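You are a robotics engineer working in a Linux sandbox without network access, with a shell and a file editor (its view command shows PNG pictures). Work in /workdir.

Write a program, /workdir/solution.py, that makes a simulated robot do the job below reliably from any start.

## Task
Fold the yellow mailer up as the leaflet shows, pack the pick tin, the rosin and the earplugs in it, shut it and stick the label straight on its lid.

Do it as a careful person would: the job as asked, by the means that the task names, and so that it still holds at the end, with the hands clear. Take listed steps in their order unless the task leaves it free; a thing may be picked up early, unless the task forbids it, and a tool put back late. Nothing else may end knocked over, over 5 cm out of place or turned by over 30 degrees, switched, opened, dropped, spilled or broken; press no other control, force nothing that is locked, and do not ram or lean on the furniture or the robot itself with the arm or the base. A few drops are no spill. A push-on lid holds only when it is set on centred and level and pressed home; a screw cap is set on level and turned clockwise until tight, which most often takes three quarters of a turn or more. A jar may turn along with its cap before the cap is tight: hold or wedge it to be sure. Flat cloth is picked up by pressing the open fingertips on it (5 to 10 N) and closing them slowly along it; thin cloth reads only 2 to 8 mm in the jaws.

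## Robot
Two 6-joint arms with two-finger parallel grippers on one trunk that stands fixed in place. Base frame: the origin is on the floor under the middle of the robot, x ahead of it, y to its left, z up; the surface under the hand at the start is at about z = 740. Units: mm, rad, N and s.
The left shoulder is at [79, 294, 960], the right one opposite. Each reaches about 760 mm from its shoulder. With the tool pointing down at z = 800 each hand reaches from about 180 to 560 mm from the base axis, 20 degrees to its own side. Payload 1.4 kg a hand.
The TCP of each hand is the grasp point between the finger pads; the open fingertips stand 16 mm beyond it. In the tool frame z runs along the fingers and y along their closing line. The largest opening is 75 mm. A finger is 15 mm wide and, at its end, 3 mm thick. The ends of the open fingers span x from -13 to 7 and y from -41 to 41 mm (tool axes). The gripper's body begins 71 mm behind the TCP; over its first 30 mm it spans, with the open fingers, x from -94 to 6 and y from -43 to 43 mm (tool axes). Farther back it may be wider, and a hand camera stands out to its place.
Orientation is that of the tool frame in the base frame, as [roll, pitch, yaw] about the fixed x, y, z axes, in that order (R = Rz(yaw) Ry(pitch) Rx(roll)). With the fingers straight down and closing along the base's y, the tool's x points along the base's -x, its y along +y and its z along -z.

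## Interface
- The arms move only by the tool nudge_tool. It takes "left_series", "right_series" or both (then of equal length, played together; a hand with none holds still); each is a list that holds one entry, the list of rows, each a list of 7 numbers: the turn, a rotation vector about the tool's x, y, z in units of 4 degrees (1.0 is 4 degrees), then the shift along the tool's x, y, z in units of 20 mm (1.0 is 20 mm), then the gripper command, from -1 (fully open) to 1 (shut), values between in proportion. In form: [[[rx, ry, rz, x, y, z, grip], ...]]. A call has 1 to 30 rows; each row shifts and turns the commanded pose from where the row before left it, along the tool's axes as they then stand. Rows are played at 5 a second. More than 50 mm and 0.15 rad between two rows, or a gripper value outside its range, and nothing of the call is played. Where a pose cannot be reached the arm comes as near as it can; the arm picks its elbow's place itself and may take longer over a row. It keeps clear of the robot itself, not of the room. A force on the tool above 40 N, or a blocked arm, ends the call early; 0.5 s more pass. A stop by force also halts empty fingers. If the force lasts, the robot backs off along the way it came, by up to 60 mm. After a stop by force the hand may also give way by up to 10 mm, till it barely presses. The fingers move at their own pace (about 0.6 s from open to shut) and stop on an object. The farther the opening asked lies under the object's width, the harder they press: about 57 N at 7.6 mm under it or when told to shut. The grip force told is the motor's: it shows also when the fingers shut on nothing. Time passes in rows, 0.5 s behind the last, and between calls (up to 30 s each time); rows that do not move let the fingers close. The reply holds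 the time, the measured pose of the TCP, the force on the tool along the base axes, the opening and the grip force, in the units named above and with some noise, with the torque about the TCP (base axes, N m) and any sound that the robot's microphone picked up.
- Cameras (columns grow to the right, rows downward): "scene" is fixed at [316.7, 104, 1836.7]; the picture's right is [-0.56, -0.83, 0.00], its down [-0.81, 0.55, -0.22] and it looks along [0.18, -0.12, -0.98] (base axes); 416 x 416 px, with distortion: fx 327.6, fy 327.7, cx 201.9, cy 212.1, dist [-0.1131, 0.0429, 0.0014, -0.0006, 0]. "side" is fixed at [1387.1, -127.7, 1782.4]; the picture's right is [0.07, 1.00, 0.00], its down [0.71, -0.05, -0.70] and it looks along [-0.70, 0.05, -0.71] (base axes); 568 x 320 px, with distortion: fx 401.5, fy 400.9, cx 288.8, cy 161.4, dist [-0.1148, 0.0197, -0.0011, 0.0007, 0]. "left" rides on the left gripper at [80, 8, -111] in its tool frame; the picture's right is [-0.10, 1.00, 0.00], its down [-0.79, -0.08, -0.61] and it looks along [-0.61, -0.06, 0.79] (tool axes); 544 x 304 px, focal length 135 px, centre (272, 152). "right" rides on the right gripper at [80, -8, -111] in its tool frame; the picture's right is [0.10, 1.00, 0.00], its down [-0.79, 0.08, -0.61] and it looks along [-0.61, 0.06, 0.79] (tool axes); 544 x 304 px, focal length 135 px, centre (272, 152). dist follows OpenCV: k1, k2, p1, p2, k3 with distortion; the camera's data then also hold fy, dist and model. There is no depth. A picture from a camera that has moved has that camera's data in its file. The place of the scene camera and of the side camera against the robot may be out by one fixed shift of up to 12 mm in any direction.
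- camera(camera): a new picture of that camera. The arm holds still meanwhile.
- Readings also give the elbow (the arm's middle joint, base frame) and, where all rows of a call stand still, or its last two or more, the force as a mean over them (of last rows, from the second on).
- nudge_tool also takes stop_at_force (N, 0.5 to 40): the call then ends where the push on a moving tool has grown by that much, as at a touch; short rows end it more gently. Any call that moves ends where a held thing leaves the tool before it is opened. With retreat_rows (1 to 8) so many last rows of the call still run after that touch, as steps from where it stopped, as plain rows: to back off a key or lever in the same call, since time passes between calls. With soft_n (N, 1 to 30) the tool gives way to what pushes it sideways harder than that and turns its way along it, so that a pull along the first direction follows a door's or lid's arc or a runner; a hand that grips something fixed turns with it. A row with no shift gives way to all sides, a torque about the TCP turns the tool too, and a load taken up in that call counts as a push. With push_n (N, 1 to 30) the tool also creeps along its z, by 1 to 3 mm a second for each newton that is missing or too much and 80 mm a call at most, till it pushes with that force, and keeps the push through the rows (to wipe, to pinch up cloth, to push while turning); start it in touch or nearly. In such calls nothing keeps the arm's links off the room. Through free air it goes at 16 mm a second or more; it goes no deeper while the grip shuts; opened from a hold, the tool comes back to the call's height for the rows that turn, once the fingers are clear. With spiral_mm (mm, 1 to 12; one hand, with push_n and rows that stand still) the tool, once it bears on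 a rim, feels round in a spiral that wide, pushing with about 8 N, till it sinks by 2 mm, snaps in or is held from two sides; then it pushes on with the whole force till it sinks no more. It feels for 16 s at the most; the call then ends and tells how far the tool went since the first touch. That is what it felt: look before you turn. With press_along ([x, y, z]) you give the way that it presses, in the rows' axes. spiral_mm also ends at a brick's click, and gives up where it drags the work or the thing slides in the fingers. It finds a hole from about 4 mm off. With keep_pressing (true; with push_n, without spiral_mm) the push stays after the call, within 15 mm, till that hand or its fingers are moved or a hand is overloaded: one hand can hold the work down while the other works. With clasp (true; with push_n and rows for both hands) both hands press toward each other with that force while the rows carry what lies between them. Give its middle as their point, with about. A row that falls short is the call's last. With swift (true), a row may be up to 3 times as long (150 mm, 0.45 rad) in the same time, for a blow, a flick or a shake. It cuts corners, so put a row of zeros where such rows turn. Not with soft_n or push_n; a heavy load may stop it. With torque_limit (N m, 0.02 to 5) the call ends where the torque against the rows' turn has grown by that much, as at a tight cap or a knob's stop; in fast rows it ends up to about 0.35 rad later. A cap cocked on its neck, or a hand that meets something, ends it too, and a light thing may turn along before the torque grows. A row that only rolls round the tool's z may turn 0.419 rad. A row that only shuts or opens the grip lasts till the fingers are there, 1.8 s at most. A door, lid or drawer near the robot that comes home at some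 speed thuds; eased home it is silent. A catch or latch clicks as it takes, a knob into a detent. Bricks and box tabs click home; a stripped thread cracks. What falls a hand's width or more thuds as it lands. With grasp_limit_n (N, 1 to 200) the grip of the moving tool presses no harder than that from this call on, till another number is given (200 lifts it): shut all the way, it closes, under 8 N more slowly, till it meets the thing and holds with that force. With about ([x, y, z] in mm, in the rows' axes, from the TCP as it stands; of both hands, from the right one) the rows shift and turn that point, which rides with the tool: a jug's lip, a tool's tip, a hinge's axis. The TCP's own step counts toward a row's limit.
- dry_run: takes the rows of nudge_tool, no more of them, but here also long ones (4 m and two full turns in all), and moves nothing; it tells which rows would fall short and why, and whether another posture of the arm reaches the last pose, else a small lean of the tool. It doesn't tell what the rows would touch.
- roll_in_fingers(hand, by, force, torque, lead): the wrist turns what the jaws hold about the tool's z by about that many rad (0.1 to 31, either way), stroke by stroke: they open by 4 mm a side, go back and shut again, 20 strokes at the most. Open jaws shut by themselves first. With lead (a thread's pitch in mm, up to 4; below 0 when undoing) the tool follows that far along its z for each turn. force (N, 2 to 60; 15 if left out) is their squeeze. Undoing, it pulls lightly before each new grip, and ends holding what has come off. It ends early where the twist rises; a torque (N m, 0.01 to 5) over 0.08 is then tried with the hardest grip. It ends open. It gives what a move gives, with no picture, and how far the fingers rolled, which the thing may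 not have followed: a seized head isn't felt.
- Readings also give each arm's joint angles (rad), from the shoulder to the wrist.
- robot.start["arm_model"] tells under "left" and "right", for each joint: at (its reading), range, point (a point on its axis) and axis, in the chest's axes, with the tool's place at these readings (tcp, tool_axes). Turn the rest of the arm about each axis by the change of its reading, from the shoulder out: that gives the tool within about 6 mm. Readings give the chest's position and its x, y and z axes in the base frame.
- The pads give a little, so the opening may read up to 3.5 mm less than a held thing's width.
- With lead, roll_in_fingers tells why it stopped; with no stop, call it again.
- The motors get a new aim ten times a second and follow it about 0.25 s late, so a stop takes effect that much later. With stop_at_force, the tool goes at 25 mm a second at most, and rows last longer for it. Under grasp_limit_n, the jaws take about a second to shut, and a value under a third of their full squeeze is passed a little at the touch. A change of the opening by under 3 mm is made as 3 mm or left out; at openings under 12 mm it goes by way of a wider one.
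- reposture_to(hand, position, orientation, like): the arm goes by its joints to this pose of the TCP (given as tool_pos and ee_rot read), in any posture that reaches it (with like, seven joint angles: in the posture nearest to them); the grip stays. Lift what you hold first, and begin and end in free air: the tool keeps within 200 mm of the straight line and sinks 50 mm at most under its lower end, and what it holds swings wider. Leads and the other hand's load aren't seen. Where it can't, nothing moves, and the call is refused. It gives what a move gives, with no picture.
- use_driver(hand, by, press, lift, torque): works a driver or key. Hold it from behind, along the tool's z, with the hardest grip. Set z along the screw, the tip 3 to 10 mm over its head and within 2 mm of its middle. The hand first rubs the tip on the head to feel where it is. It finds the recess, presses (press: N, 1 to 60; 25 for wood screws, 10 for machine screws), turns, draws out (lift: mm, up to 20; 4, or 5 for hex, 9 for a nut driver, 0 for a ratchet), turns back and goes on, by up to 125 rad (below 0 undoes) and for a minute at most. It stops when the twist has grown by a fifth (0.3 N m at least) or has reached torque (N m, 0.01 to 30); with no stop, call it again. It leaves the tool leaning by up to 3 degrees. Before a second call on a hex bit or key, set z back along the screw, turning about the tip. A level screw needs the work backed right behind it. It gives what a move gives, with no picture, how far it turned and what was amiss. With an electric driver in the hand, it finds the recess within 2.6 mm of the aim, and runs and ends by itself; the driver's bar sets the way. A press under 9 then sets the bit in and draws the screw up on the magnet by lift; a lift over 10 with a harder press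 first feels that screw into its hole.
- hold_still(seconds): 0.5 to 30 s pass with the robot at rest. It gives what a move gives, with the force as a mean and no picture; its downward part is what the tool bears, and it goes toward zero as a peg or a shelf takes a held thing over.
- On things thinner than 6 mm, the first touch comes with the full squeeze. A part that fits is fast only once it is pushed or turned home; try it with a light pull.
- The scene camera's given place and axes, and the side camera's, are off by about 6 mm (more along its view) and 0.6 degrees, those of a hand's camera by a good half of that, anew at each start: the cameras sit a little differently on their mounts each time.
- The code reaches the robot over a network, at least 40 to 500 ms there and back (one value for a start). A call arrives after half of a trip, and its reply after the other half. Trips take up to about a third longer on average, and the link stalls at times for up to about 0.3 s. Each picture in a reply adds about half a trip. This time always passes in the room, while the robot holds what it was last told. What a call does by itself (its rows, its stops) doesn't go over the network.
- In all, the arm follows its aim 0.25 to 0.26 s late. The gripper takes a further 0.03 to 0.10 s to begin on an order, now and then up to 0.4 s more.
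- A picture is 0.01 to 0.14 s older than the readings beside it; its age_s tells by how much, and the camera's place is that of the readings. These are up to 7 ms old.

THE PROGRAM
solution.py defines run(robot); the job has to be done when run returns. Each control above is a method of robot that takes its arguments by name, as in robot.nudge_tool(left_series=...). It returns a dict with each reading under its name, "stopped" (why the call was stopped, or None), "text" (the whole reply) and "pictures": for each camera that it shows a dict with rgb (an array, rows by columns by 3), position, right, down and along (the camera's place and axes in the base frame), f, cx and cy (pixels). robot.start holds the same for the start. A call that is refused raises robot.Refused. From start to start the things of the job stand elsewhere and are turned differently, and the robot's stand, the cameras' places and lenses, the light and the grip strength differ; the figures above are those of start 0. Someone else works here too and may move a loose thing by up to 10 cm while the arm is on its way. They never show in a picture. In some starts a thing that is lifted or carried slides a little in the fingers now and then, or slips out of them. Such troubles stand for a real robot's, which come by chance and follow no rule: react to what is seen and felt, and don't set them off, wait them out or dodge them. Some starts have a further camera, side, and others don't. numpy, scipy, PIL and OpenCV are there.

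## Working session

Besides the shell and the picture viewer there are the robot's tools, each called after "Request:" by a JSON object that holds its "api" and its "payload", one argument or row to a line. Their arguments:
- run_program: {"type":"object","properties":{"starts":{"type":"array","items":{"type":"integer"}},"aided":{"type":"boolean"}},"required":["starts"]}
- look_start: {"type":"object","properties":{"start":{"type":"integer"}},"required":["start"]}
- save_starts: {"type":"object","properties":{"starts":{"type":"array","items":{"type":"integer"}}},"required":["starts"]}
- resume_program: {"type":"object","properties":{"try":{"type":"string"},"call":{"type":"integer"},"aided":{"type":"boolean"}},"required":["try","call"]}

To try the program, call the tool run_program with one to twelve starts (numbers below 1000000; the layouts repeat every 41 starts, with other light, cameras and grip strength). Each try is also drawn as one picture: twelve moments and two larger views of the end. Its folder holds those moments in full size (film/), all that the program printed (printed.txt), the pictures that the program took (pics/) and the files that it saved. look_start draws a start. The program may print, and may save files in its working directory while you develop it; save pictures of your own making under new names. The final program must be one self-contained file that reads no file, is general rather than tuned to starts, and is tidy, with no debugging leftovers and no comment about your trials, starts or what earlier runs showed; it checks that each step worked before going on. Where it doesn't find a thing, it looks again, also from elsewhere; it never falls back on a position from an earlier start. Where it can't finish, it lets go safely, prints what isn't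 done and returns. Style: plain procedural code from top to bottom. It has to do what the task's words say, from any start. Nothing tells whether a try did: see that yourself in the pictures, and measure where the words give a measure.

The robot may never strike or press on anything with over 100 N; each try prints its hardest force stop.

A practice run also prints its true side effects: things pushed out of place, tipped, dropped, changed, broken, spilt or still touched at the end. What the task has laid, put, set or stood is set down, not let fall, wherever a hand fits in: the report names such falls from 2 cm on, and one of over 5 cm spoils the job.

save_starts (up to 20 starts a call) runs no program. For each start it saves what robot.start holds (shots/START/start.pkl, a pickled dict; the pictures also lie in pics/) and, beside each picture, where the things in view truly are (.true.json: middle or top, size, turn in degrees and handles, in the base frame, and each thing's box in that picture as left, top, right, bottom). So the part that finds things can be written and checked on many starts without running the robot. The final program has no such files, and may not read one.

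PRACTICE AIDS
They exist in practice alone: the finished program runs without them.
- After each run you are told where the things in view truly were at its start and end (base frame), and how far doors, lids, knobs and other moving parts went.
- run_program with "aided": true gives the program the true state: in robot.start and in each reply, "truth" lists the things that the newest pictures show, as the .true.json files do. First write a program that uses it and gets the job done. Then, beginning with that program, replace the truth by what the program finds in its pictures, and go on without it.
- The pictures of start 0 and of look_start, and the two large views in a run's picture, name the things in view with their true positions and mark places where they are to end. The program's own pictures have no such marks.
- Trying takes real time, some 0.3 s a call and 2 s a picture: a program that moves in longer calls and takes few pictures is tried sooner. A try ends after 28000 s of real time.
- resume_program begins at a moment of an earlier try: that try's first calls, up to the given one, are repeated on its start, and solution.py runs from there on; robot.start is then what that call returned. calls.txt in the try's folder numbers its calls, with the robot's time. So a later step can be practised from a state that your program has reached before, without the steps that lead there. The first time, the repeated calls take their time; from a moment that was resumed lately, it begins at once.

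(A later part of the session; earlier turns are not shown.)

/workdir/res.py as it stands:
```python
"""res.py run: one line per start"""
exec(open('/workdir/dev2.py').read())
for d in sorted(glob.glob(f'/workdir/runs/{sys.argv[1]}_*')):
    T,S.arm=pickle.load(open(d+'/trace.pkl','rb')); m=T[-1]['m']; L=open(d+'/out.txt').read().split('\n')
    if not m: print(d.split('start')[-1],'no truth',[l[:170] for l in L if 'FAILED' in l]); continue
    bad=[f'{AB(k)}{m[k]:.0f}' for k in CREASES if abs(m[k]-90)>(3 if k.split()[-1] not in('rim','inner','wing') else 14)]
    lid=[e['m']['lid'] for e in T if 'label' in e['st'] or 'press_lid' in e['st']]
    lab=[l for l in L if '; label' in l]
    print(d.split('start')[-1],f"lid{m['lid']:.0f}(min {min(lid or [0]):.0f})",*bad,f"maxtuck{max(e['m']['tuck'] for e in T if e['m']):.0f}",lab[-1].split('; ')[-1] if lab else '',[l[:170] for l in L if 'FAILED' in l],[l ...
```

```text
truly, parts that move: yellow mailer front wall turns from 90 (shut) to 0 (open) degrees: 0 at the start, 0 to 141.1 on the way, 90.1 at the end; yellow mailer left back ear turns from 90 (shut) to 0 (open) degrees: 0 at the start, -14.8 to 141.5 on the way, 89.5 at the end; yellow mailer left wall top turns from 90 (shut) to 0 (open) degrees: 0 at the start, -2.7 to 86.1 on the way, 85.3 at the end; yellow mailer left inner wall turns from 90 (shut) to 0 (open) degrees: 0 at the start, 0 to 128.5 on the way, 94.1 at the end; yellow mailer left outer wall turns from 90 (shut) to 0 (open) degrees: -0 at the start, -0 to 92.5 on the way, 89.7 at the end; yellow mailer right front ear turns from 90 (shut) to 0 (open) degrees: -0 at the start, -25.2 to 144 on the way, 89.5 at the end; yellow mailer left lid wing turns from 90 (shut) to 0 (open) degrees: 0 at the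 start, -31.2 to 152.7 on the way, 69.4 at the end; yellow mailer right outer wall turns from 90 (shut) to 0 (open) degrees: -0 at the start, -2.4 to 90.4 on the way, 89.7 at the end
shutting the lid: test
shutting the lid: stopped in row 3 (left hand): the arm was blocked (hand on something outside); the commanded pose is now the measured one
shutting the lid: stopped in row 10 (left hand): the arm was blocked; the commanded pose is now the measured one
shutting the lid: the fingers missed the card
shutting the lid: the right hand cannot reach [ 480. -142.  887.]
shutting the lid: the right hand cannot reach [ 481. -140.  887.]
shutting the lid: the right hand cannot reach [ 479. -139.  887.]

start 166: the program ran to its end; ended at 1786 s after 869 calls; force stops 0; side effects: none; picture: runs/112_start166/film.png
truly, at the start (base frame, mm): yellow mailer middle [447.0, -15.0, 741.0], turned -90.0 degrees; pick tin middle [381.0, 338.0, 748.0], turned -90.0 degrees; yellow mailer inside top [451.0, -15.0, 743.0], turned -90.0 degrees; rosin middle [581.0, 301.0, 748.0], turned -140.0 degrees; earplugs middle [485.0, 328.0, 748.0], turned -77.0 degrees; label middle [425.0, -364.0, 815.0], turned -97.0 degrees; label feeder middle [463.0, -368.0, 777.0], turned -97.0 degrees; yellow mailer right inner wall middle [448.0, -236.0, 741.0], turned to 0.0 degrees (shut 90.0, open 0.0); yellow mailer right wall top middle [448.0, -196.0, 741.0], turned to 0.0 degrees (shut 90.0, open 0.0); yellow mailer right front ear middle [353.0, -142.0, 741.0], turned to -0.0 degrees (shut 90.0, open 0.0); yellow mailer right outer wall middle [448.0, -156.0, 741.0], turned to -0.0 degrees (shut 90.0, open 0.0); yellow mailer right back ear middle [542.0, -141.0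, 741.0], turned to 0.0 degrees (shut 90.0, open 0.0); yellow mailer left inner wall middle [446.0, 205.0, 741.0], turned to 0.0 degrees (shut 90.0, open 0.0)
truly, at the end (base frame, mm): yellow mailer middle [388.0, -25.0, 741.0], turned -69.0 degrees; pick tin middle [398.0, -56.0, 751.0], turned -161.0 degrees; yellow mailer inside top [391.0, -24.0, 743.0], turned -69.0 degrees; rosin middle [383.0, 8.0, 751.0], turned -159.0 degrees; earplugs middle [403.0, -45.0, 768.0], turned 19.0 degrees; label middle [397.0, -45.0, 815.0], turned -69.0 degrees; yellow mailer left wall top middle [351.0, 68.0, 816.0], turned to 87.0 degrees (shut 90.0, open 0.0); yellow mailer right wall top middle [424.0, -118.0, 816.0], turned to 82.3 degrees (shut 90.0, open 0.0); yellow mailer right front ear middle [393.0, -130.0, 777.0], turned to 89.5 degrees (shut 90.0, open 0.0); yellow mailer left back ear middle [381.0, 80.0, 777.0], turned to 89.5 degrees (shut 90.0, open 0.0); yellow mailer left outer wall middle [350.0, 72.0, 779.0], turned to 89.6 degrees (shut 90.0, open 0.0); yellow mailer right outer wall middle [425.0, -121.0, 779.0], turned to 89.7 degrees (shut 90.0, open 0.0); yellow mailer left lid wing middle [357.0, 60.0, 786.0], turned to 94.1 degrees (shut 90.0, open 0.0); yellow mailer right lid wing middle [423.0, -110.0, 786.0], turned to 89.4 degrees (shut 90.0, open 0.0); yellow mailer right inner wall middle [422.0, -115.0, 780.0], turned to 97.1 degrees (shut 90.0, open 0.0); yellow mailer left inner wall middle [353.0, 65.0, 779.0], turned to 92.4 degrees (shut 90.0, open 0.0)
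truly, parts that move: yellow mailer right inner wall turns from 90 (shut) to 0 (open) degrees: 0 at the start, -0.1 to 138.5 on the way, 97.1 at the end; yellow mailer right wall top turns from 90 (shut) to 0 (open) degrees: 0 at the start, -2.7 to 83.1 on the way, 82.3 at the end; yellow mailer right front ear turns from 90 (shut) to 0 (open) degrees: -0 at the start, -23.6 to 148.5 on the way, 89.5 at the end; yellow mailer right outer wall turns from 90 (shut) to 0 (open) degrees: -0 at the start, -0 to 90.4 on the way, 89.7 at the end; yellow mailer right back ear turns from 90 (shut) to 0 (open) degrees: 0 at the start, -1.1 to 146.4 on the way, 89.5 at the end; yellow mailer left inner wall turns from 90 (shut) to 0 (open) degrees: 0 at the start, 0 to 135.5 on the way, 92.4 at the end; yellow mailer left front ear turns from 90 (shut) to 0 (open) degrees: -0 at the start, -1.2 to 147.2 on the way, 89.5 at the end; yellow mailer left wall top turns from 90 (shut) to 0 (open) degrees: 0 at the start, -2.8 to 89.5 on the way, 87 at the end
raising the front wall: stopped in row 3 (right hand): the arm was blocked; the commanded pose is now the measured one
shutting the lid: test
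shutting the lid: the fingers missed the card
```

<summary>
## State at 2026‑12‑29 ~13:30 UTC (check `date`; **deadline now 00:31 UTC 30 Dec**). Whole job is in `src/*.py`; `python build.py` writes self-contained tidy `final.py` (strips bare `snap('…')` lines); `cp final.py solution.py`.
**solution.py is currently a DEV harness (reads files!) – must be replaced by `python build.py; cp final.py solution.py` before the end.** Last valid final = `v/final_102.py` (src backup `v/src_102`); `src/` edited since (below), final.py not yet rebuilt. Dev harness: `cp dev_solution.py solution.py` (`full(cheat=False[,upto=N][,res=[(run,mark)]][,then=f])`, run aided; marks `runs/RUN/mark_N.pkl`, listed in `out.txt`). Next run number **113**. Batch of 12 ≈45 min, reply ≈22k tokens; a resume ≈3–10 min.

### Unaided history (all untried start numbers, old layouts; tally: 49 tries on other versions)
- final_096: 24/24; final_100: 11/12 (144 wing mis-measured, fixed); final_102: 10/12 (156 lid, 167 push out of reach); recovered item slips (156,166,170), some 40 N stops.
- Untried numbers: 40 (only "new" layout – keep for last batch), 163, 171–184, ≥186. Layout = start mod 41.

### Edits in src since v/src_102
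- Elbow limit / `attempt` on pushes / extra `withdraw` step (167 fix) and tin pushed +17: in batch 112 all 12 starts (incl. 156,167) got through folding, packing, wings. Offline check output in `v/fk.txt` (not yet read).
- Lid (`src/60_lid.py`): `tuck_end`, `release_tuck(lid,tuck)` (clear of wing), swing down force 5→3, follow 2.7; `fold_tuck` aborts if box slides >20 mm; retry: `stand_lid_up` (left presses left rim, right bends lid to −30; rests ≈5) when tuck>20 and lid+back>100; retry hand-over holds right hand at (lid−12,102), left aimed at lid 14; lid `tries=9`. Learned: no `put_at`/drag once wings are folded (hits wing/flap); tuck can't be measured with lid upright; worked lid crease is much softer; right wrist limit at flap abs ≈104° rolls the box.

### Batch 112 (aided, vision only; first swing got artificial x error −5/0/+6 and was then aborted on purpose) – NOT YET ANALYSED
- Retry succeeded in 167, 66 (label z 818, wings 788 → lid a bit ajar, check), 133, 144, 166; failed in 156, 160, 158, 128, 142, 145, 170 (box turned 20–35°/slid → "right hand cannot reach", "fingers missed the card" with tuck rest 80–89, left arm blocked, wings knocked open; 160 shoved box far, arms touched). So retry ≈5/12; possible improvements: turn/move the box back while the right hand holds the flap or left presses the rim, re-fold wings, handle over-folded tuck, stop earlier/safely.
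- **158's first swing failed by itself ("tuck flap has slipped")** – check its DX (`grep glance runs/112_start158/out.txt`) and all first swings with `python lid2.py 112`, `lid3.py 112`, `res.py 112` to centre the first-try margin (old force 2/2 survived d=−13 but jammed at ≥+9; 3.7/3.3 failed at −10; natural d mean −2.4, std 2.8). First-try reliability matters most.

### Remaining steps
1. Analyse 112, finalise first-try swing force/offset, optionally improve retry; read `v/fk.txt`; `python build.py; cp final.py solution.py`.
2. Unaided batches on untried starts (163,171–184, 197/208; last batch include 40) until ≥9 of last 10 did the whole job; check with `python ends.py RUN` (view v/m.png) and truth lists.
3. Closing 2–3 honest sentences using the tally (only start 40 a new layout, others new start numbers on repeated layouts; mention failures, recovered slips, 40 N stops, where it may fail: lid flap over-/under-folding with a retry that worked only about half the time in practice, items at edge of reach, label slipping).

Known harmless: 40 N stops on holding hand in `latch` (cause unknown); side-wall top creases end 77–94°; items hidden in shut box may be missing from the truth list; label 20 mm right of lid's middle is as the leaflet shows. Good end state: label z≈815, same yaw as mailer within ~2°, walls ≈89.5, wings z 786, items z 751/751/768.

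```bash
cd /workdir; cat v/fk.txt | tail -30; ls src; wc -l src/*
```

```text
3 [385.   0.] end call 505 t 1211  
     {pushes: 3, raise_wall>pinch SLACK: 5, fold_ear>bend_over SLACK: 5}
33 [385.   0.] end call 484 t 1171  
     {pushes: 3, raise_wall>put_at SLACK: 7, raise_wall>pinch SLACK: 5, fold_ear>bend_over SLACK: 5}
10_motion.py
20_vision.py
25_paths.py
30_survey.py
35_things.py
38_observe.py
40_fold.py
50_pack.py
60_lid.py
70_label.py
90_run.py
  356 src/10_motion.py
  425 src/20_vision.py
  132 src/25_paths.py
   67 src/30_survey.py
  113 src/35_things.py
   81 src/38_observe.py
  445 src/40_fold.py
  179 src/50_pack.py
  166 src/60_lid.py
   79 src/70_label.py
   85 src/90_run.py
 2128 total
```

```bash
cd /workdir; cat src/60_lid.py
```

```text
# ---------------------------------------------------------------- the lid

def tuck_grip(hand, lid, tuck, down=0, askew=22, spin=0):
    rot, shift = unfold({**S.mailer, 'lid': lid, 'tuck': tuck})['tuck']
    return Way(shift + rot @ (295, SIDE[hand] * 62, 0),
               rot @ rot_z(-SIDE[hand] * askew) @ hand_tool(hand, 0, 0, -90, spin), -down * UP)


def fold_wing(hand):
    """One hand steadies the lid by its tuck flap while the other bends a wing in."""
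    def behind(angle, force=0):
        point, _, normal = on_arc(wing, 183, SIDE[hand] * 139, angle)
        rot = facing(hand, *(vec(-3, 6, -56) + vec(18, 15, -4) * np.clip(angle / 145, 0, 1)))
        return Way(point - 6 * normal, rot, force * normal)

    wing, other = hand + ' wing', OTHER[hand]
    grip = tuck_grip(other, S.mailer['lid'], S.mailer['tuck'])
    pinch(other, grip, 45)
    move(other, raised(grip, 0, down=4), rest=1)
    run_up = np.interp(S.mailer[wing], (-15, 0, 60), (22, 36, 26))
    bend_over(hand, wing, behind, 148 if S.mailer[wing] < 60 else 154, run_up)
    move(other, grip, rest=1)
    set_jaws(other, 30, rest=2)
    move(other, backed_off(grip, 60), step=15)


def lid_tool(slant):
    return rot_z(S.mailer['yaw']) @ rot_y(-slant) @ hand_tool('left', -90, 48)


def astride_lid(lid, tuck, slant, jaws, down=4, off=CARD / 2):
    """Jaws round the fold between lid and tuck flap, the near fingertip on the flap."""
    point = on_panel('tuck', 294, 5, -off, {**S.mailer, 'lid': lid, 'tuck': tuck})
    return Way(point, lid_tool(slant), along(0.25 * down * (slant < 8), 0, -down), TIP + (5, -jaws / 2, 0), jaws)


def far_on_lid(lid, slant, jaws, down=3):
    """The far fingertip on the lid."""
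    point = on_panel('lid', 203, 5, -CARD / 2, {**S.mailer, 'lid': lid})
    return Way(point, lid_tool(slant), -down * UP, TIP + (5, jaws / 2, 0), jaws)


def leave_lid(why):
    """Open the jaws and lift them off the lid, which springs back."""
    take_over('left')
    set_jaws('left', OPEN)
    S.mailer.update(lid=28, tuck=62)
    move('left', raised(where('left'), 100), step=8)
    raise Mishap(why)


def check_tuck(least):
    """See where the lid is, and from the near fingertip how far the flap is folded.
    The two hands' cameras differ by some millimetres, so only more than that counts as a shift of the box."""
    before = S.mailer['x']
    glance('right', 'lid')
    S.mailer['x'] -= np.clip(S.mailer['x'] - before, -8, 8)
    rot, shift = unfold(S.mailer)['lid']
    outward, _, inward = (where('left', TIP + (5, -opening('left') / 2, 0)).point - shift) @ rot - (248.3, 0, 0)
    S.mailer['tuck'] = np.degrees(np.arctan2(inward, outward)) + 2
    if S.mailer['tuck'] < min(least, 162 - S.mailer['lid']) or np.hypot(inward, outward) < 20:
        leave_lid('the tuck flap has slipped')


def tuck_end(lid, tuck, down=0):
    """The right hand's grip on the end of the tuck flap, which leaves room for the left hand."""
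    return tuck_grip('right', lid, tuck, down, 12, 180)._replace(force=along(0.2 * down, 0, -down))


def release_tuck(lid, tuck):
    """The right hand lets go of the flap and leaves toward its edge, clear of the wing."""
    grip = tuck_end(lid, tuck)
    move('right', grip, jaws=18, rest=3)
    clear_of_wing = grip._replace(point=grip.point + along(-20, 0, -4))
    move('right', clear_of_wing, backed_off(clear_of_wing, 60), step=10)
    travel('right', lookout('right'), OPEN)


def stand_lid_up():
    """Bend back a lid that has stayed half shut, while the left hand holds the box down by its side wall."""
    observe('lid', 'tuck')
    lid, tuck = S.mailer['lid'], S.mailer['tuck']
    hold('left', spot(-46, 99, TOP), facing('left', -90, 60), 10)
    pinch('right', tuck_end(lid, tuck), 32)
    move('right', *[tuck_end(angle, tuck) for angle in np.linspace(lid, -30, 12)], step=10, rest=2)
    wait(8)
    move('right', *[tuck_end(angle, tuck) for angle in (-20, -10, 0)], step=10)
    S.mailer['lid'] = 5
    release_tuck(5, tuck)
    let_go('left')


def hand_tuck_over(lid):
    """The right hand bends the tuck flap down, and the left one takes it over.
    A lid that has been bent before falls forward more, so it is held further back."""
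    start = S.mailer['lid'], S.mailer['tuck']
    end = (lid, 95) if start[1] < 20 else (lid - 12, 102)
    pinch('right', tuck_end(*start), 45 if start[1] < 20 else 32)
    follow('right', [tuck_end(*angles, 4) for angles in between(start, end, parts=6) + [end] * 2], along(1, 0))
    S.mailer.update(lid=lid, tuck=92)
    glance('left')
    travel('left', astride_lid(lid, 92, 0, OPEN, 0, off=35), OPEN, rest=1)
    move('left', astride_lid(lid, 92, 0, OPEN, 0, off=10), step=6, rest=1)
    settle('left', 3)
    move('left', astride_lid(lid, 92, 0, OPEN, 3), astride_lid(lid, 92, 0, 55), step=4, rest=2)
    snap('left')
    release_tuck(end[0], end[1] - 3)


def fold_tuck():
    """Close the jaws until the flap is folded far enough to go into the box, and no further: it has to
    spring out again to hold the lid. Gives the flap's angle and the jaws' opening that were last aimed at."""
    lid, start, extra = S.mailer['lid'], S.mailer['x'], 0
    for tuck, jaws in ((95, 55), (101, 55), (107, 50), (110, 48), (114, 46), (116, 44)):
        extra = follow('left', [astride_lid(lid, tuck, 0, jaws, 5)], along(1, 0), extra)
        if tuck > 105:
            S.mailer['tuck'] = 116
            check_tuck(tuck - 12)
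            if S.mailer['tuck'] > 116:
                break
            if S.mailer['x'] > start + 20:
                leave_lid('the box slides away')
    return tuck, jaws


def swing_lid(upright, tuck, jaws):
    """Take the lid down until the folded flap's edge is in the box."""
    move('left', *[astride_lid(lid, tuck, slant, jaws, down) for lid, tuck, slant, down in
                   between((S.mailer['lid'], tuck, 0, 5), (upright + 58, 116, 29, 3), parts=14)], step=10, rest=1)
    extra = 0
    for lids in ((63, 66, 66), (66, 68), (68, 70)):
        extra = follow('left', [astride_lid(upright + lid, 116, 34, jaws, 2.7) for lid in lids], UP, extra)
        S.mailer['lid'] = upright + 65
        check_tuck(105)
        if S.mailer['lid'] > upright + 56:
            return
    if S.mailer['lid'] < upright + 52:
        leave_lid('the lid does not go down')


def press_lid():
    hold('left', spot(-35, 0, TOP), facing('left', -75, 30), 14)
    wait(8)
    let_go('left')


def shut_lid():
    """Swing the lid with its folded flap into the box, let the flap spring out and press the lid down."""
    if S.mailer['lid'] > 70:
        return press_lid()
    if S.mailer['tuck'] > 20 and S.mailer['lid'] + S.mailer['back'] > 100:
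        return stand_lid_up()
    upright = 90 - S.mailer['back']
    hand_tuck_over(np.clip(S.mailer['lid'], upright + (10 if S.mailer['tuck'] < 20 else 14), upright + 18))
    tuck, jaws = fold_tuck()
    swing_lid(upright, tuck, jaws)
    move('left', *[far_on_lid(upright + lid, *values)
                   for lid, *values in between((66, 34, jaws), (68, 10, 55), (72, 5, 74))], step=10, rest=2)
    snap('right')
    move('left', *[far_on_lid(upright + lid, 5, 74) for lid in range(76, 91, 3)], far_on_lid(upright + 90, 5, 74, 12),
         step=10, rest=2)
    wait(8)
    move('left', far_on_lid(upright + 90, 5, 74, 0), far_on_lid(upright + 30, 5, 74, 0), step=15)
    S.mailer.update({'back': 89, 'front': 89, 'lid': 91, 'tuck': 96, 'left wing': 91, 'right wing': 91})
```

```bash
cd /workdir; python res.py 112 2>&1 | tail -40; cat lid2.py | head -40; python lid2.py 112; python lid3.py 112
```

```text
128 lid18(min -0) lid18 tuck71 RW5 maxtuck125 label [-57.0, -461.0, 75.0] yaw 11.0 tilt 0 ["FAILED GiveUp('shutting the lid') shut_box:52>achieve:78>achieve:96"] ['shutting the lid: test', 'shutting the lid: the tuck flap has slipped', 'shutting the lid: the tuck flap has slipped', 'shutting the lid: the lid does not go down', 'shutting the lid: the right hand cannot reach [ 534. -103.  923.', 'shutting the lid: the right hand cannot reach [534. -98. 923.]']
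133 lid92(min -0) maxtuck115 label [3.0, -20.0, 75.0] yaw 0.0 tilt 2 [] ['shutting the lid: test']
142 lid12(min -0) lid12 tuck79 maxtuck133 label [-54.0, -350.0, 75.0] yaw 9.0 tilt 0 ["FAILED GiveUp('shutting the lid') shut_box:52>achieve:78>achieve:96"] ['shutting the lid: test', 'shutting the lid: stopped in row 3 (left hand): the arm was bloc', 'shutting the lid: the right hand cannot reach [ 453. -155.  881.', 'shutting the lid: the right hand cannot reach [ 451. -155.  881.', 'shutting the lid: the right hand cannot reach [ 449. -156.  881.', 'shutting the lid: the right hand cannot reach [ 450. -156.  882.']
144 lid91(min -0) maxtuck125 label [1.0, -26.0, 75.0] yaw 0.0 tilt 2 [] ['shutting the lid: test']
145 lid8(min -0) lid8 tuck76 maxtuck136 label [4.0, -462.0, 75.0] yaw 11.0 tilt 0 ["FAILED GiveUp('shutting the lid') shut_box:52>achieve:78>achieve:96"] ['shutting the lid: test', 'shutting the lid: the lid does not go down', 'shutting the lid: the tuck flap has slipped', 'shutting the lid: a pose was out of reach', 'shutting the lid: the right hand cannot reach [ 415. -127.  934.', 'shutting the lid: the right hand cannot reach [ 416. -127.  934.', 'shutting the lid: the right hand cannot reach [ 416. -127.  934.']
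156 lid1(min -0) lid1 tuck80 maxtuck140 label [14.0, -478.0, 75.0] yaw -17.0 tilt 0 ["FAILED GiveUp('shutting the lid') shut_box:52>achieve:78>achieve:96"] ['shutting the lid: test', 'shutting the lid: stopped in row 2 (left hand): the arm was bloc', 'shutting the lid: the fingers missed the card', 'shutting the lid: the fingers missed the card', 'shutting the lid: the fingers missed the card', 'shutting the lid: the fingers missed the card', 'shutting the lid: the fingers missed the card', 'shutting the lid: the fingers missed the card']
158 lid47(min -0) lid47 tuck51 maxtuck110 label [-115.0, -547.0, 75.0] yaw 25.0 tilt 0 ["FAILED GiveUp('shutting the lid') shut_box:52>achieve:78>achieve:96"] ['shutting the lid: the tuck flap has slipped', 'shutting the lid: the right hand cannot reach [ 422. -219.  887.', 'shutting the lid: the right hand cannot reach [ 424. -220.  887.', 'shutting the lid: the right hand cannot reach [ 426. -221.  886.', 'shutting the lid: the right hand cannot reach [ 425. -223.  886.', 'shutting the lid: the right hand cannot reach [ 428. -225.  886.']
160 lid8(min -0) lid8 RW38 maxtuck149 label [-99.0, -432.0, 75.0] yaw 14.0 tilt 0 ["FAILED GiveUp('the mailer is not to be seen as it should be') shut_box:52>achieve:78>achieve:94>observe:62>observe:38"] ['shutting the lid: test', 'shutting the lid: the lid does not go down', 'shutting the lid: the right hand cannot reach [ 407. -207.  935.', 'shutting the lid: stopped in row 13 (left hand): the arm was blo']
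166 lid92(min -0) maxtuck116 label [1.0, -22.0, 75.0] yaw 0.0 tilt 2 [] ['raising the front wall: stopped in row 3 (right hand): the arm w', 'shutting the lid: test', 'shutting the lid: the fingers missed the card']
167 lid92(min -0) maxtuck116 label [-3.0, -26.0, 75.0] yaw 0.0 tilt 2 [] ['shutting the lid: test']
170 lid4(min -0) lid4 tuck81 LW69 maxtuck136 label [-95.0, -447.0, 75.0] yaw -31.0 tilt 0 ["FAILED GiveUp('shutting the lid') shut_box:52>achieve:78>achieve:96"] ['shutting the lid: test', 'shutting the lid: stopped in row 3 (left hand): the arm was bloc', 'shutting the lid: stopped in row 10 (left hand): the arm was blo', 'shutting the lid: the fingers missed the card', 'shutting the lid: the right hand cannot reach [ 480. -142.  887.', 'shutting the lid: the right hand cannot reach [ 481. -140.  887.', 'shutting the lid: the right hand cannot reach [ 479. -139.  887.']
66 lid89(min -0) maxtuck133 label [5.0, -28.0, 78.0] yaw 0.0 tilt 0 [] ['shutting the lid: test']
import sys; runs=sys.argv[1:]; sys.argv=['x']
exec(open('/workdir/dev2.py').read())
for d in sum((sorted(glob.glob(f'runs/{r}*')) for r in runs),[]):
    try: T,S.arm=pickle.load(open(d+'/trace.pkl','rb'))
    except Exception: continue
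    E=[e for e in T if 'shut_lid' in e['st'] and ('hand_tuck' not in e['st'])]
    if not E: continue
    x0=E[0]['m']['x']; out=[]
    for e in E:
        m=e['m']; w=e['st'].split('shut_lid:')[-1]; out.append(f"{'F' if 'fold_tuck' in w else 'S' if 'swing' in w else 'L' if 'leave' in w else 'P'}{m['lid']:.0f}/{m['tuck']:.0f}/{m['x']-x0:.0f}")
    m=E[0]['m']; print(d[5:],f"W{m['left wing']:.0f},{m['right wing']:.0f} R{m['left rim']:.0f},{m['right rim']:.0f} dx{E[0]['model']['x']-m['x']:.0f} o{E[len(E)//2]['left']['o']:.0f}",*[k for k,_ in itertools.groupby(out)])
112_start128 W86,93 R86,86 dx1 o0 F8/101/0 F7/112/0 F8/118/0 S50/125/-0 S57/123/-0 S62/121/1 L59/113/2 L26/58/4 P25/58/4 P26/58/4 P27/60/4 P-22/55/7 P5/57/5 P4/58/5 P4/66/5 P5/66/5 F-2/111/-4 F-3/112/-4 F-4/113/-4 F-4/113/-3 S28/115/12 S32/116/13 S39/109/20 S48/80/20 S17/71/6 P12/71/27 P12/70/27 P12/70/39 P12/76/39 P-27/78/39 P-26/78/39 P4/73/39 P4/75/39 P4/72/39 F-3/109/31 F-4/111/31 F-5/112/31 S31/111/52 S37/110/53 S39/109/56 S49/82/56 S18/72/45 P11/62/59 P11/62/72 P11/70/72 P-21/73/72 P8/69/71 P8/71/71 P4/71/71 P4/72/71 F-5/112/64 F-6/115/64 F-7/116/64 S29/113/84 S35/113/86 S40/109/91 S40/108/111 S41/108/112 S41/108/132 S41/108/133 S50/82/134 S19/72/123 P18/71/123
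112_start133 W95,92 R86,92 dx-2 o47 F11/98/0 F9/109/0 F10/115/0 F11/115/4 S66/106/8 S70/106/8 S70/105/11 S70/105/12 L70/103/11 L70/103/10 P70/103/9 P85/94/9 P92/88/9 P91/88/9
112_start142 W90,90 R87,93 dx-3 o74 F10/98/0 F10/103/0 F11/108/0 S68/92/3 S73/91/3 S76/87/7 S76/86/7 L69/82/10 L43/63/10 P43/63/10 P-22/63/7 P4/66/4 P5/63/4 P5/63/3 P6/63/3 F20/89/17 F23/97/17 F25/99/17 F27/103/19 S71/92/19 S77/86/21 S78/82/25 S77/80/26 P79/62/27 P87/49/27 P87/44/27 P55/53/27 P55/49/28 P-20/51/25 P-25/51/25 P-25/51/26 P1/54/24 P3/55/23 P7/55/22 P6/55/22 F-5/110/2 F-6/111/2 F-6/112/1 S20/124/7 S20/131/7 S20/133/7 S20/132/11 S20/133/11 S20/132/11 S16/97/11 S17/97/11
112_start144 W88,92 R79,93 dx-2 o0 F9/102/0 F9/112/0 F9/118/-1 S50/125/-2 S56/125/-2 S61/124/-2 S62/124/-2 L58/116/-1 L25/57/-4 P26/59/-4 P27/62/-4 P-21/56/-2 P4/59/-3 P4/60/-3 P4/67/-3 P5/67/-3 F19/98/30 F22/105/30 F23/111/30 F23/118/31 F22/124/32 S61/122/32 S68/120/33 S72/119/35 P74/102/37 P91/88/37
112_start145 W90,90 R84,86 dx2 o65 F7/101/0 F7/112/0 F7/121/0 S50/125/-0 S57/124/-0 S64/122/1 S66/120/1 L62/114/2 L27/58/4 P29/59/4 P28/63/3 P-22/56/6 P3/59/4 P3/60/4 P3/66/4 P5/66/4 F-2/110/-9 F-4/112/-10 F-5/113/-10 S20/127/-1 S20/134/0 S20/136/0 S20/135/7 S20/135/8 S20/135/11 S20/92/11 S3/78/7 P3/78/7 P2/78/7 P2/80/7 P-26/78/8 P1/78/8 P1/79/8 P4/79/8 F-6/110/-8 F-7/113/-8 F-9/115/-8 S32/108/8 S37/108/9 S39/107/11 S39/107/12 S47/90/12 S15/80/-1 P8/76/21
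112_start156 W89,91 R85,82 dx3 o0 F7/102/0 F6/113/0 F7/118/0 S46/127/-2 S52/127/-2 S58/126/-2 S59/126/-2 L49/105/-2 L24/57/-5 P25/60/-5 P25/63/-6 P-20/56/-3 P4/60/-5 P4/62/-5 P4/68/-5 F-1/110/-12 F-2/112/-12 F-4/114/-12 F-3/113/-13 F-2/113/-13 S20/128/-7 S20/134/-7 S17/140/-7 S17/139/-7
112_start158 W87,92 R78,84 dx-6 o0 F11/96/0 F11/105/0 F13/110/-0 S70/86/2 S75/86/2 S77/84/5 S77/83/5 S71/80/7 S46/64/8 P46/64/8 P45/64/9 P45/63/9 P-19/61/8 P6/65/5 P6/64/5 F20/94/19 F24/100/19 F26/103/19 F26/107/20 S69/94/23 S74/90/25 S76/88/26 P79/63/28 P87/49/28 P87/45/28 P57/58/28 P57/58/32 P56/58/32 P56/54/33 P29/36/50 P34/45/40 P31/45/42 P24/42/24 P47/51/56 P47/51/57 P47/51/58 P47/51/59 P47/51/60 P47/51/61
112_start160 W89,92 R87,88 dx2 o68 F7/101/0 F7/111/0 F8/116/0 S54/123/1 S61/121/1 S66/119/2 L62/113/3 L28/57/6 P30/58/6 P28/63/5 P-21/54/8 P2/58/5 P2/64/5 P5/64/5 F-4/94/-8 F-5/96/-9 F-6/98/-9 S34/93/14 S39/92/15 S43/92/15 S41/91/36 S42/91/36 S42/91/57 S42/91/59 S51/78/59 S29/72/49 P20/72/49 P17/77/46 P-21/68/49 P3/71/48 F19/104/93 F19/107/93 F20/114/92 S21/143/76 S22/149/76 S22/148/76 S23/148/81 S24/147/81 S29/144/89 S32/140/89 S36/90/93 S15/88/68
112_start166 W94,90 R87,83 dx-4 o0 F8/100/0 F8/110/0 F9/116/0 S64/109/1 S69/108/1 S70/108/3 S70/107/4 L60/106/5 P60/106/5 P60/106/3 P36/68/2 P36/68/1 P-21/65/1 P4/68/-2 P5/68/-2 F20/98/17 F22/106/17 F23/110/18 S61/107/22 S67/105/22 S68/105/23 P74/102/24 P91/88/24
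112_start167 W90,88 R80,85 dx-5 o75 F17/90/0 F15/105/0 F14/110/0 F14/116/0 S63/106/3 S70/104/3 S71/104/4 L70/104/4 P70/104/3 P84/95/3 P91/88/3
112_start170 W91,94 R86,85 dx-12 o0 F10/95/0 F11/103/0 F13/108/0 S70/90/2 S74/88/2 S77/85/4 S77/84/5 L70/81/7 L45/64/7 P45/64/7 P45/65/7 P25/48/26 P27/55/22 P29/54/25 P29/51/21 P36/51/21 P36/53/21 P-24/48/23 P2/50/22 P2/52/22 P2/57/22 P6/57/22 F-3/108/11 F-4/109/11 F-4/110/11 F-4/110/12 F-3/110/12 F-3/111/12 S19/127/19 S20/134/19 S20/135/19 S20/135/23 S20/135/24 S20/136/27 S20/136/28 S16/92/28 F-1/105/24 F-1/106/24 S35/106/37 S40/106/38 S41/105/38 P24/98/30 P29/97/46 P18/93/40
112_start66 W92,91 R85,89 dx5 o0 F5/112/0 F6/122/0 F6/129/0 S43/133/-2 S49/133/-2 S55/131/-2 S60/129/-2 L56/115/-1 L25/61/-3 P24/63/-3 P25/63/-3 P26/65/-2 P-21/61/-2 P4/64/-3 P4/72/-3 F18/104/20 F20/110/20 F21/122/15 S58/123/12 S63/122/12 S68/120/13 P77/101/14 P91/88/14
112_128 W88,93 d1,3 50/125 e5,3 w3 | 57/123 e4,0 w3 | 62/121 e2,1 w3 | 62/121 e3,1 w3 | 28/115 e20,32 w3 | 32/116 e18,34 w3 | 39/109 e15,30 w6 | 39/109 e14,30 w6 | 31/111 e13,29 w3 | 37/110 e10,29 w3 | 39/109 e12,30 w6 | 39/109 e12,30 w6
112_133 W95,92 d-9,3 66/106 e-2,-4 w3 | 70/106 e-3,-4 w3 | 70/105 e-0,2 w2 | 70/105 e-1,2 w3
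112_142 W90,90 d-6,-0 68/92 e-8,-9 w3 | 73/91 e-8,-9 w3 | 76/87 e-7,-7 w2 | 76/86 e-7,-7 w1 | 71/92 e-9,-13 w3 | 77/86 e-10,-14 w3 | 78/82 e-7,-9 w1 | 77/80 e-6,-8 w0 | 20/124 e27,33 w3 | 20/131 e32,41 w3 | 20/133 e34,44 w6 | 20/133 e34,44 w6
112_144 W88,92 d3,4 50/125 e4,4 w3 | 56/125 e3,3 w3 | 61/124 e3,3 w3 | 62/124 e2,2 w3 | 61/122 e1,-1 w3 | 68/120 e-0,-4 w3 | 72/119 e0,-2 w2 | 72/119 e1,-2 w2
112_145 W90,90 d2,1 50/125 e4,4 w3 | 57/124 e2,3 w3 | 64/122 e1,1 w3 | 66/120 e-1,-2 w3 | 20/127 e29,39 w3 | 20/134 e34,45 w3 | 20/136 e35,48 w6 | 20/136 e35,48 w6 | 20/135 e40,49 w6 | 20/135 e40,52 w6 | 20/135 e37,52 w6 | 20/135 e38,57 w6
112_156 W89,91 d5,-0 46/127 e5,6 w3 | 52/127 e5,4 w3 | 58/126 e3,3 w3 | 59/126 e3,2 w3 | 20/128 e31,40 w3 | 20/134 e36,46 w3 | 17/140 e42,58 w6 | 17/139 e-0,-1 w-0
112_158 W89,92 d-8,4 70/86 e-8,-11 w3 | 75/86 e-7,-12 w3 | 77/84 e-6,-8 w1 | 77/83 e-5,-8 w1 | 69/94 e-6,-10 w3 | 74/90 e-6,-10 w3 | 76/88 e-5,-7 w2 | 76/88 e-5,-7 w1
112_160 W89,92 d1,2 54/123 e4,1 w3 | 61/121 e2,-1 w3 | 66/119 e1,0 w3 | 66/119 e1,0 w3 | 34/93 e20,28 w3 | 39/92 e19,29 w3 | 43/92 e18,30 w6 | 43/92 e18,31 w6 | 41/91 e25,30 w6 | 42/91 e25,34 w6 | 42/91 e26,33 w6 | 42/91 e27,35 w6
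112_166 W94,90 d-5,2 64/109 e-3,-7 w3 | 69/108 e-2,-6 w3 | 70/108 e-1,-2 w2 | 70/107 e-0,-2 w2 | 61/107 e2,-3 w3 | 67/105 e1,-4 w3 | 68/105 e2,0 w2 | 68/105 e2,0 w2
112_167 W90,89 d-8,3 63/106 e-3,-3 w3 | 70/104 e-4,-5 w3 | 71/104 e-3,-1 w2 | 71/104 e-3,-2 w2
112_170 W91,94 d-11,3 70/90 e-7,-10 w3 | 74/88 e-8,-11 w3 | 77/85 e-7,-8 w2 | 77/84 e-6,-8 w1 | 19/127 e34,38 w3 | 20/134 e39,44 w3 | 20/135 e40,47 w6 | 20/135 e40,47 w6 | 20/135 e43,47 w6 | 20/135 e44,51 w6 | 20/136 e47,52 w6 | 20/136 e49,56 w6
112_66 W92,91 d7,-2 43/133 e10,8 w3 | 49/133 e10,8 w3 | 55/131 e8,8 w3 | 60/129 e5,3 w4 | 58/123 e6,1 w3 | 63/122 e6,-0 w3 | 68/120 e5,0 w3 | 68/120 e5,1 w3
```

```bash
cd /workdir; cat dev_solution.py | head -120; cat solution.py | tail -50; cat src/90_run.py
```

```text
exec(open('/workdir/dev2.py').read())
run=full(cheat=False)
exec(open('/workdir/dev2.py').read())
TEST=SimpleNamespace(first=True,dx=0)
_glance=glance
def glance(hand,*ch):
    _glance(hand,*ch)
    if TEST.first:
        TEST.dx=(-5,0,6)[int(S.robot.start['left_tool_pos'][0]*10)%3]; S.mailer['x']+=TEST.dx
    m=true_mailer(); P('   glance',hand,TEST.first and TEST.dx,state(S.mailer,['lid']),'true',state(m,['lid','tuck']))
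_swing=swing_lid
def swing_lid(*a):
    first,TEST.first=TEST.first,False
    _swing(*a)
    if first: leave_lid('test')
run=full(cheat=False)


# ---------------------------------------------------------------- the job

def prepare():
    survey()
    seek_label()
    S.work = np.clip(S.mailer['x'], 345, 385), max(corners_of(S.things['feeder'])[:, 1].max() + 330, 0)
    attempt('drawing back', lambda: travel('right', home('right')))
    del S.things['unseen']
    make_room()
    observe()


def raise_walls():
    for wall in ('back', 'front'):
        achieve(f'raising the {wall} wall', lambda: S.mailer[wall] > 70, lambda: raise_wall(wall),
                wall, f'{RAISING[wall][0]} {wall} ear', 'left wing', tries=5)


def fold_ears():
    for wall, hand in itertools.product(('back', 'front'), HANDS):
        ear = f'{hand} {wall} ear'
        achieve(f'folding in the {ear}', lambda: S.mailer[ear] > 72, lambda: fold_ear(hand, wall), ear, wall)
    for wall in ('back', 'front'):
        achieve(f'straightening the {wall} wall', lambda: S.mailer[wall] > 79, lambda: straighten(wall), wall,
                tries=2, needed=False)


def fold_sides():
    for hand in HANDS:
        clicks = S.clicks
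        achieve(f'folding the {hand} side', lambda: S.clicks > clicks and S.mailer[hand + ' outer'] > 72,
                lambda: fold_side(hand), hand + ' outer', hand + ' inner', tries=8)
        S.latched.append(hand)
        S.mailer.update({f'{hand} {name}': 90 for name in ('outer', 'rim', 'inner')})


def pack_items():
    put_at(385, 10, 0, within=(25, 6))
    for name in PACKED:
        achieve(f'packing the {name}', lambda: lies_in_box(name), lambda: pack(name), tries=6)
        achieve(f'putting the {name} right', lambda: name not in S.fallen, lambda: put_right(name),
                tries=2, needed=False)


def shut_box():
    put_at(388, 10, 2, within=(25, 7))
    for hand in HANDS:
        wing = hand + ' wing'
        achieve(f'folding the {wing}', lambda: S.mailer[wing] > 82, lambda: fold_wing(hand), wing)
    achieve('shutting the lid', lambda: S.mailer['lid'] > 81, shut_lid, 'lid', tries=9)


def label_box():
    achieve('sticking the label on', label_on_lid, stick_label, 'lid', tries=3)
    achieve('rubbing the label down', lambda: S.rubbed and label_on_lid(), rub_label, 'lid', tries=2)
    achieve('pressing the lid home', lambda: S.mailer['lid'] > 85, press_lid, 'lid', tries=3)


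def put_back():
    """Lay whatever is in the hands down where it was taken from, and draw back."""
    for hand, arm in S.arm.items():
        with contextlib.suppress(Mishap):
            if arm.load:
                take_over(hand)
                travel(hand, raised(arm.source, 50))
                move(hand, arm.source, step=6, rest=1)
                arm.load = []
    withdraw()


STEPS = prepare, raise_walls, fold_ears, fold_sides, pack_items, shut_box, label_box


def run(robot):
    begin(robot)
    for number, step in enumerate(STEPS):
        try:
            step()
        except (GiveUp, Mishap, robot.Refused) as trouble:
            undone = ', '.join(later.__name__.replace('_', ' ') for later in STEPS[number:])
            print(f'Stopped: {trouble}. Not done: {undone}.')
            put_back()
            return
```

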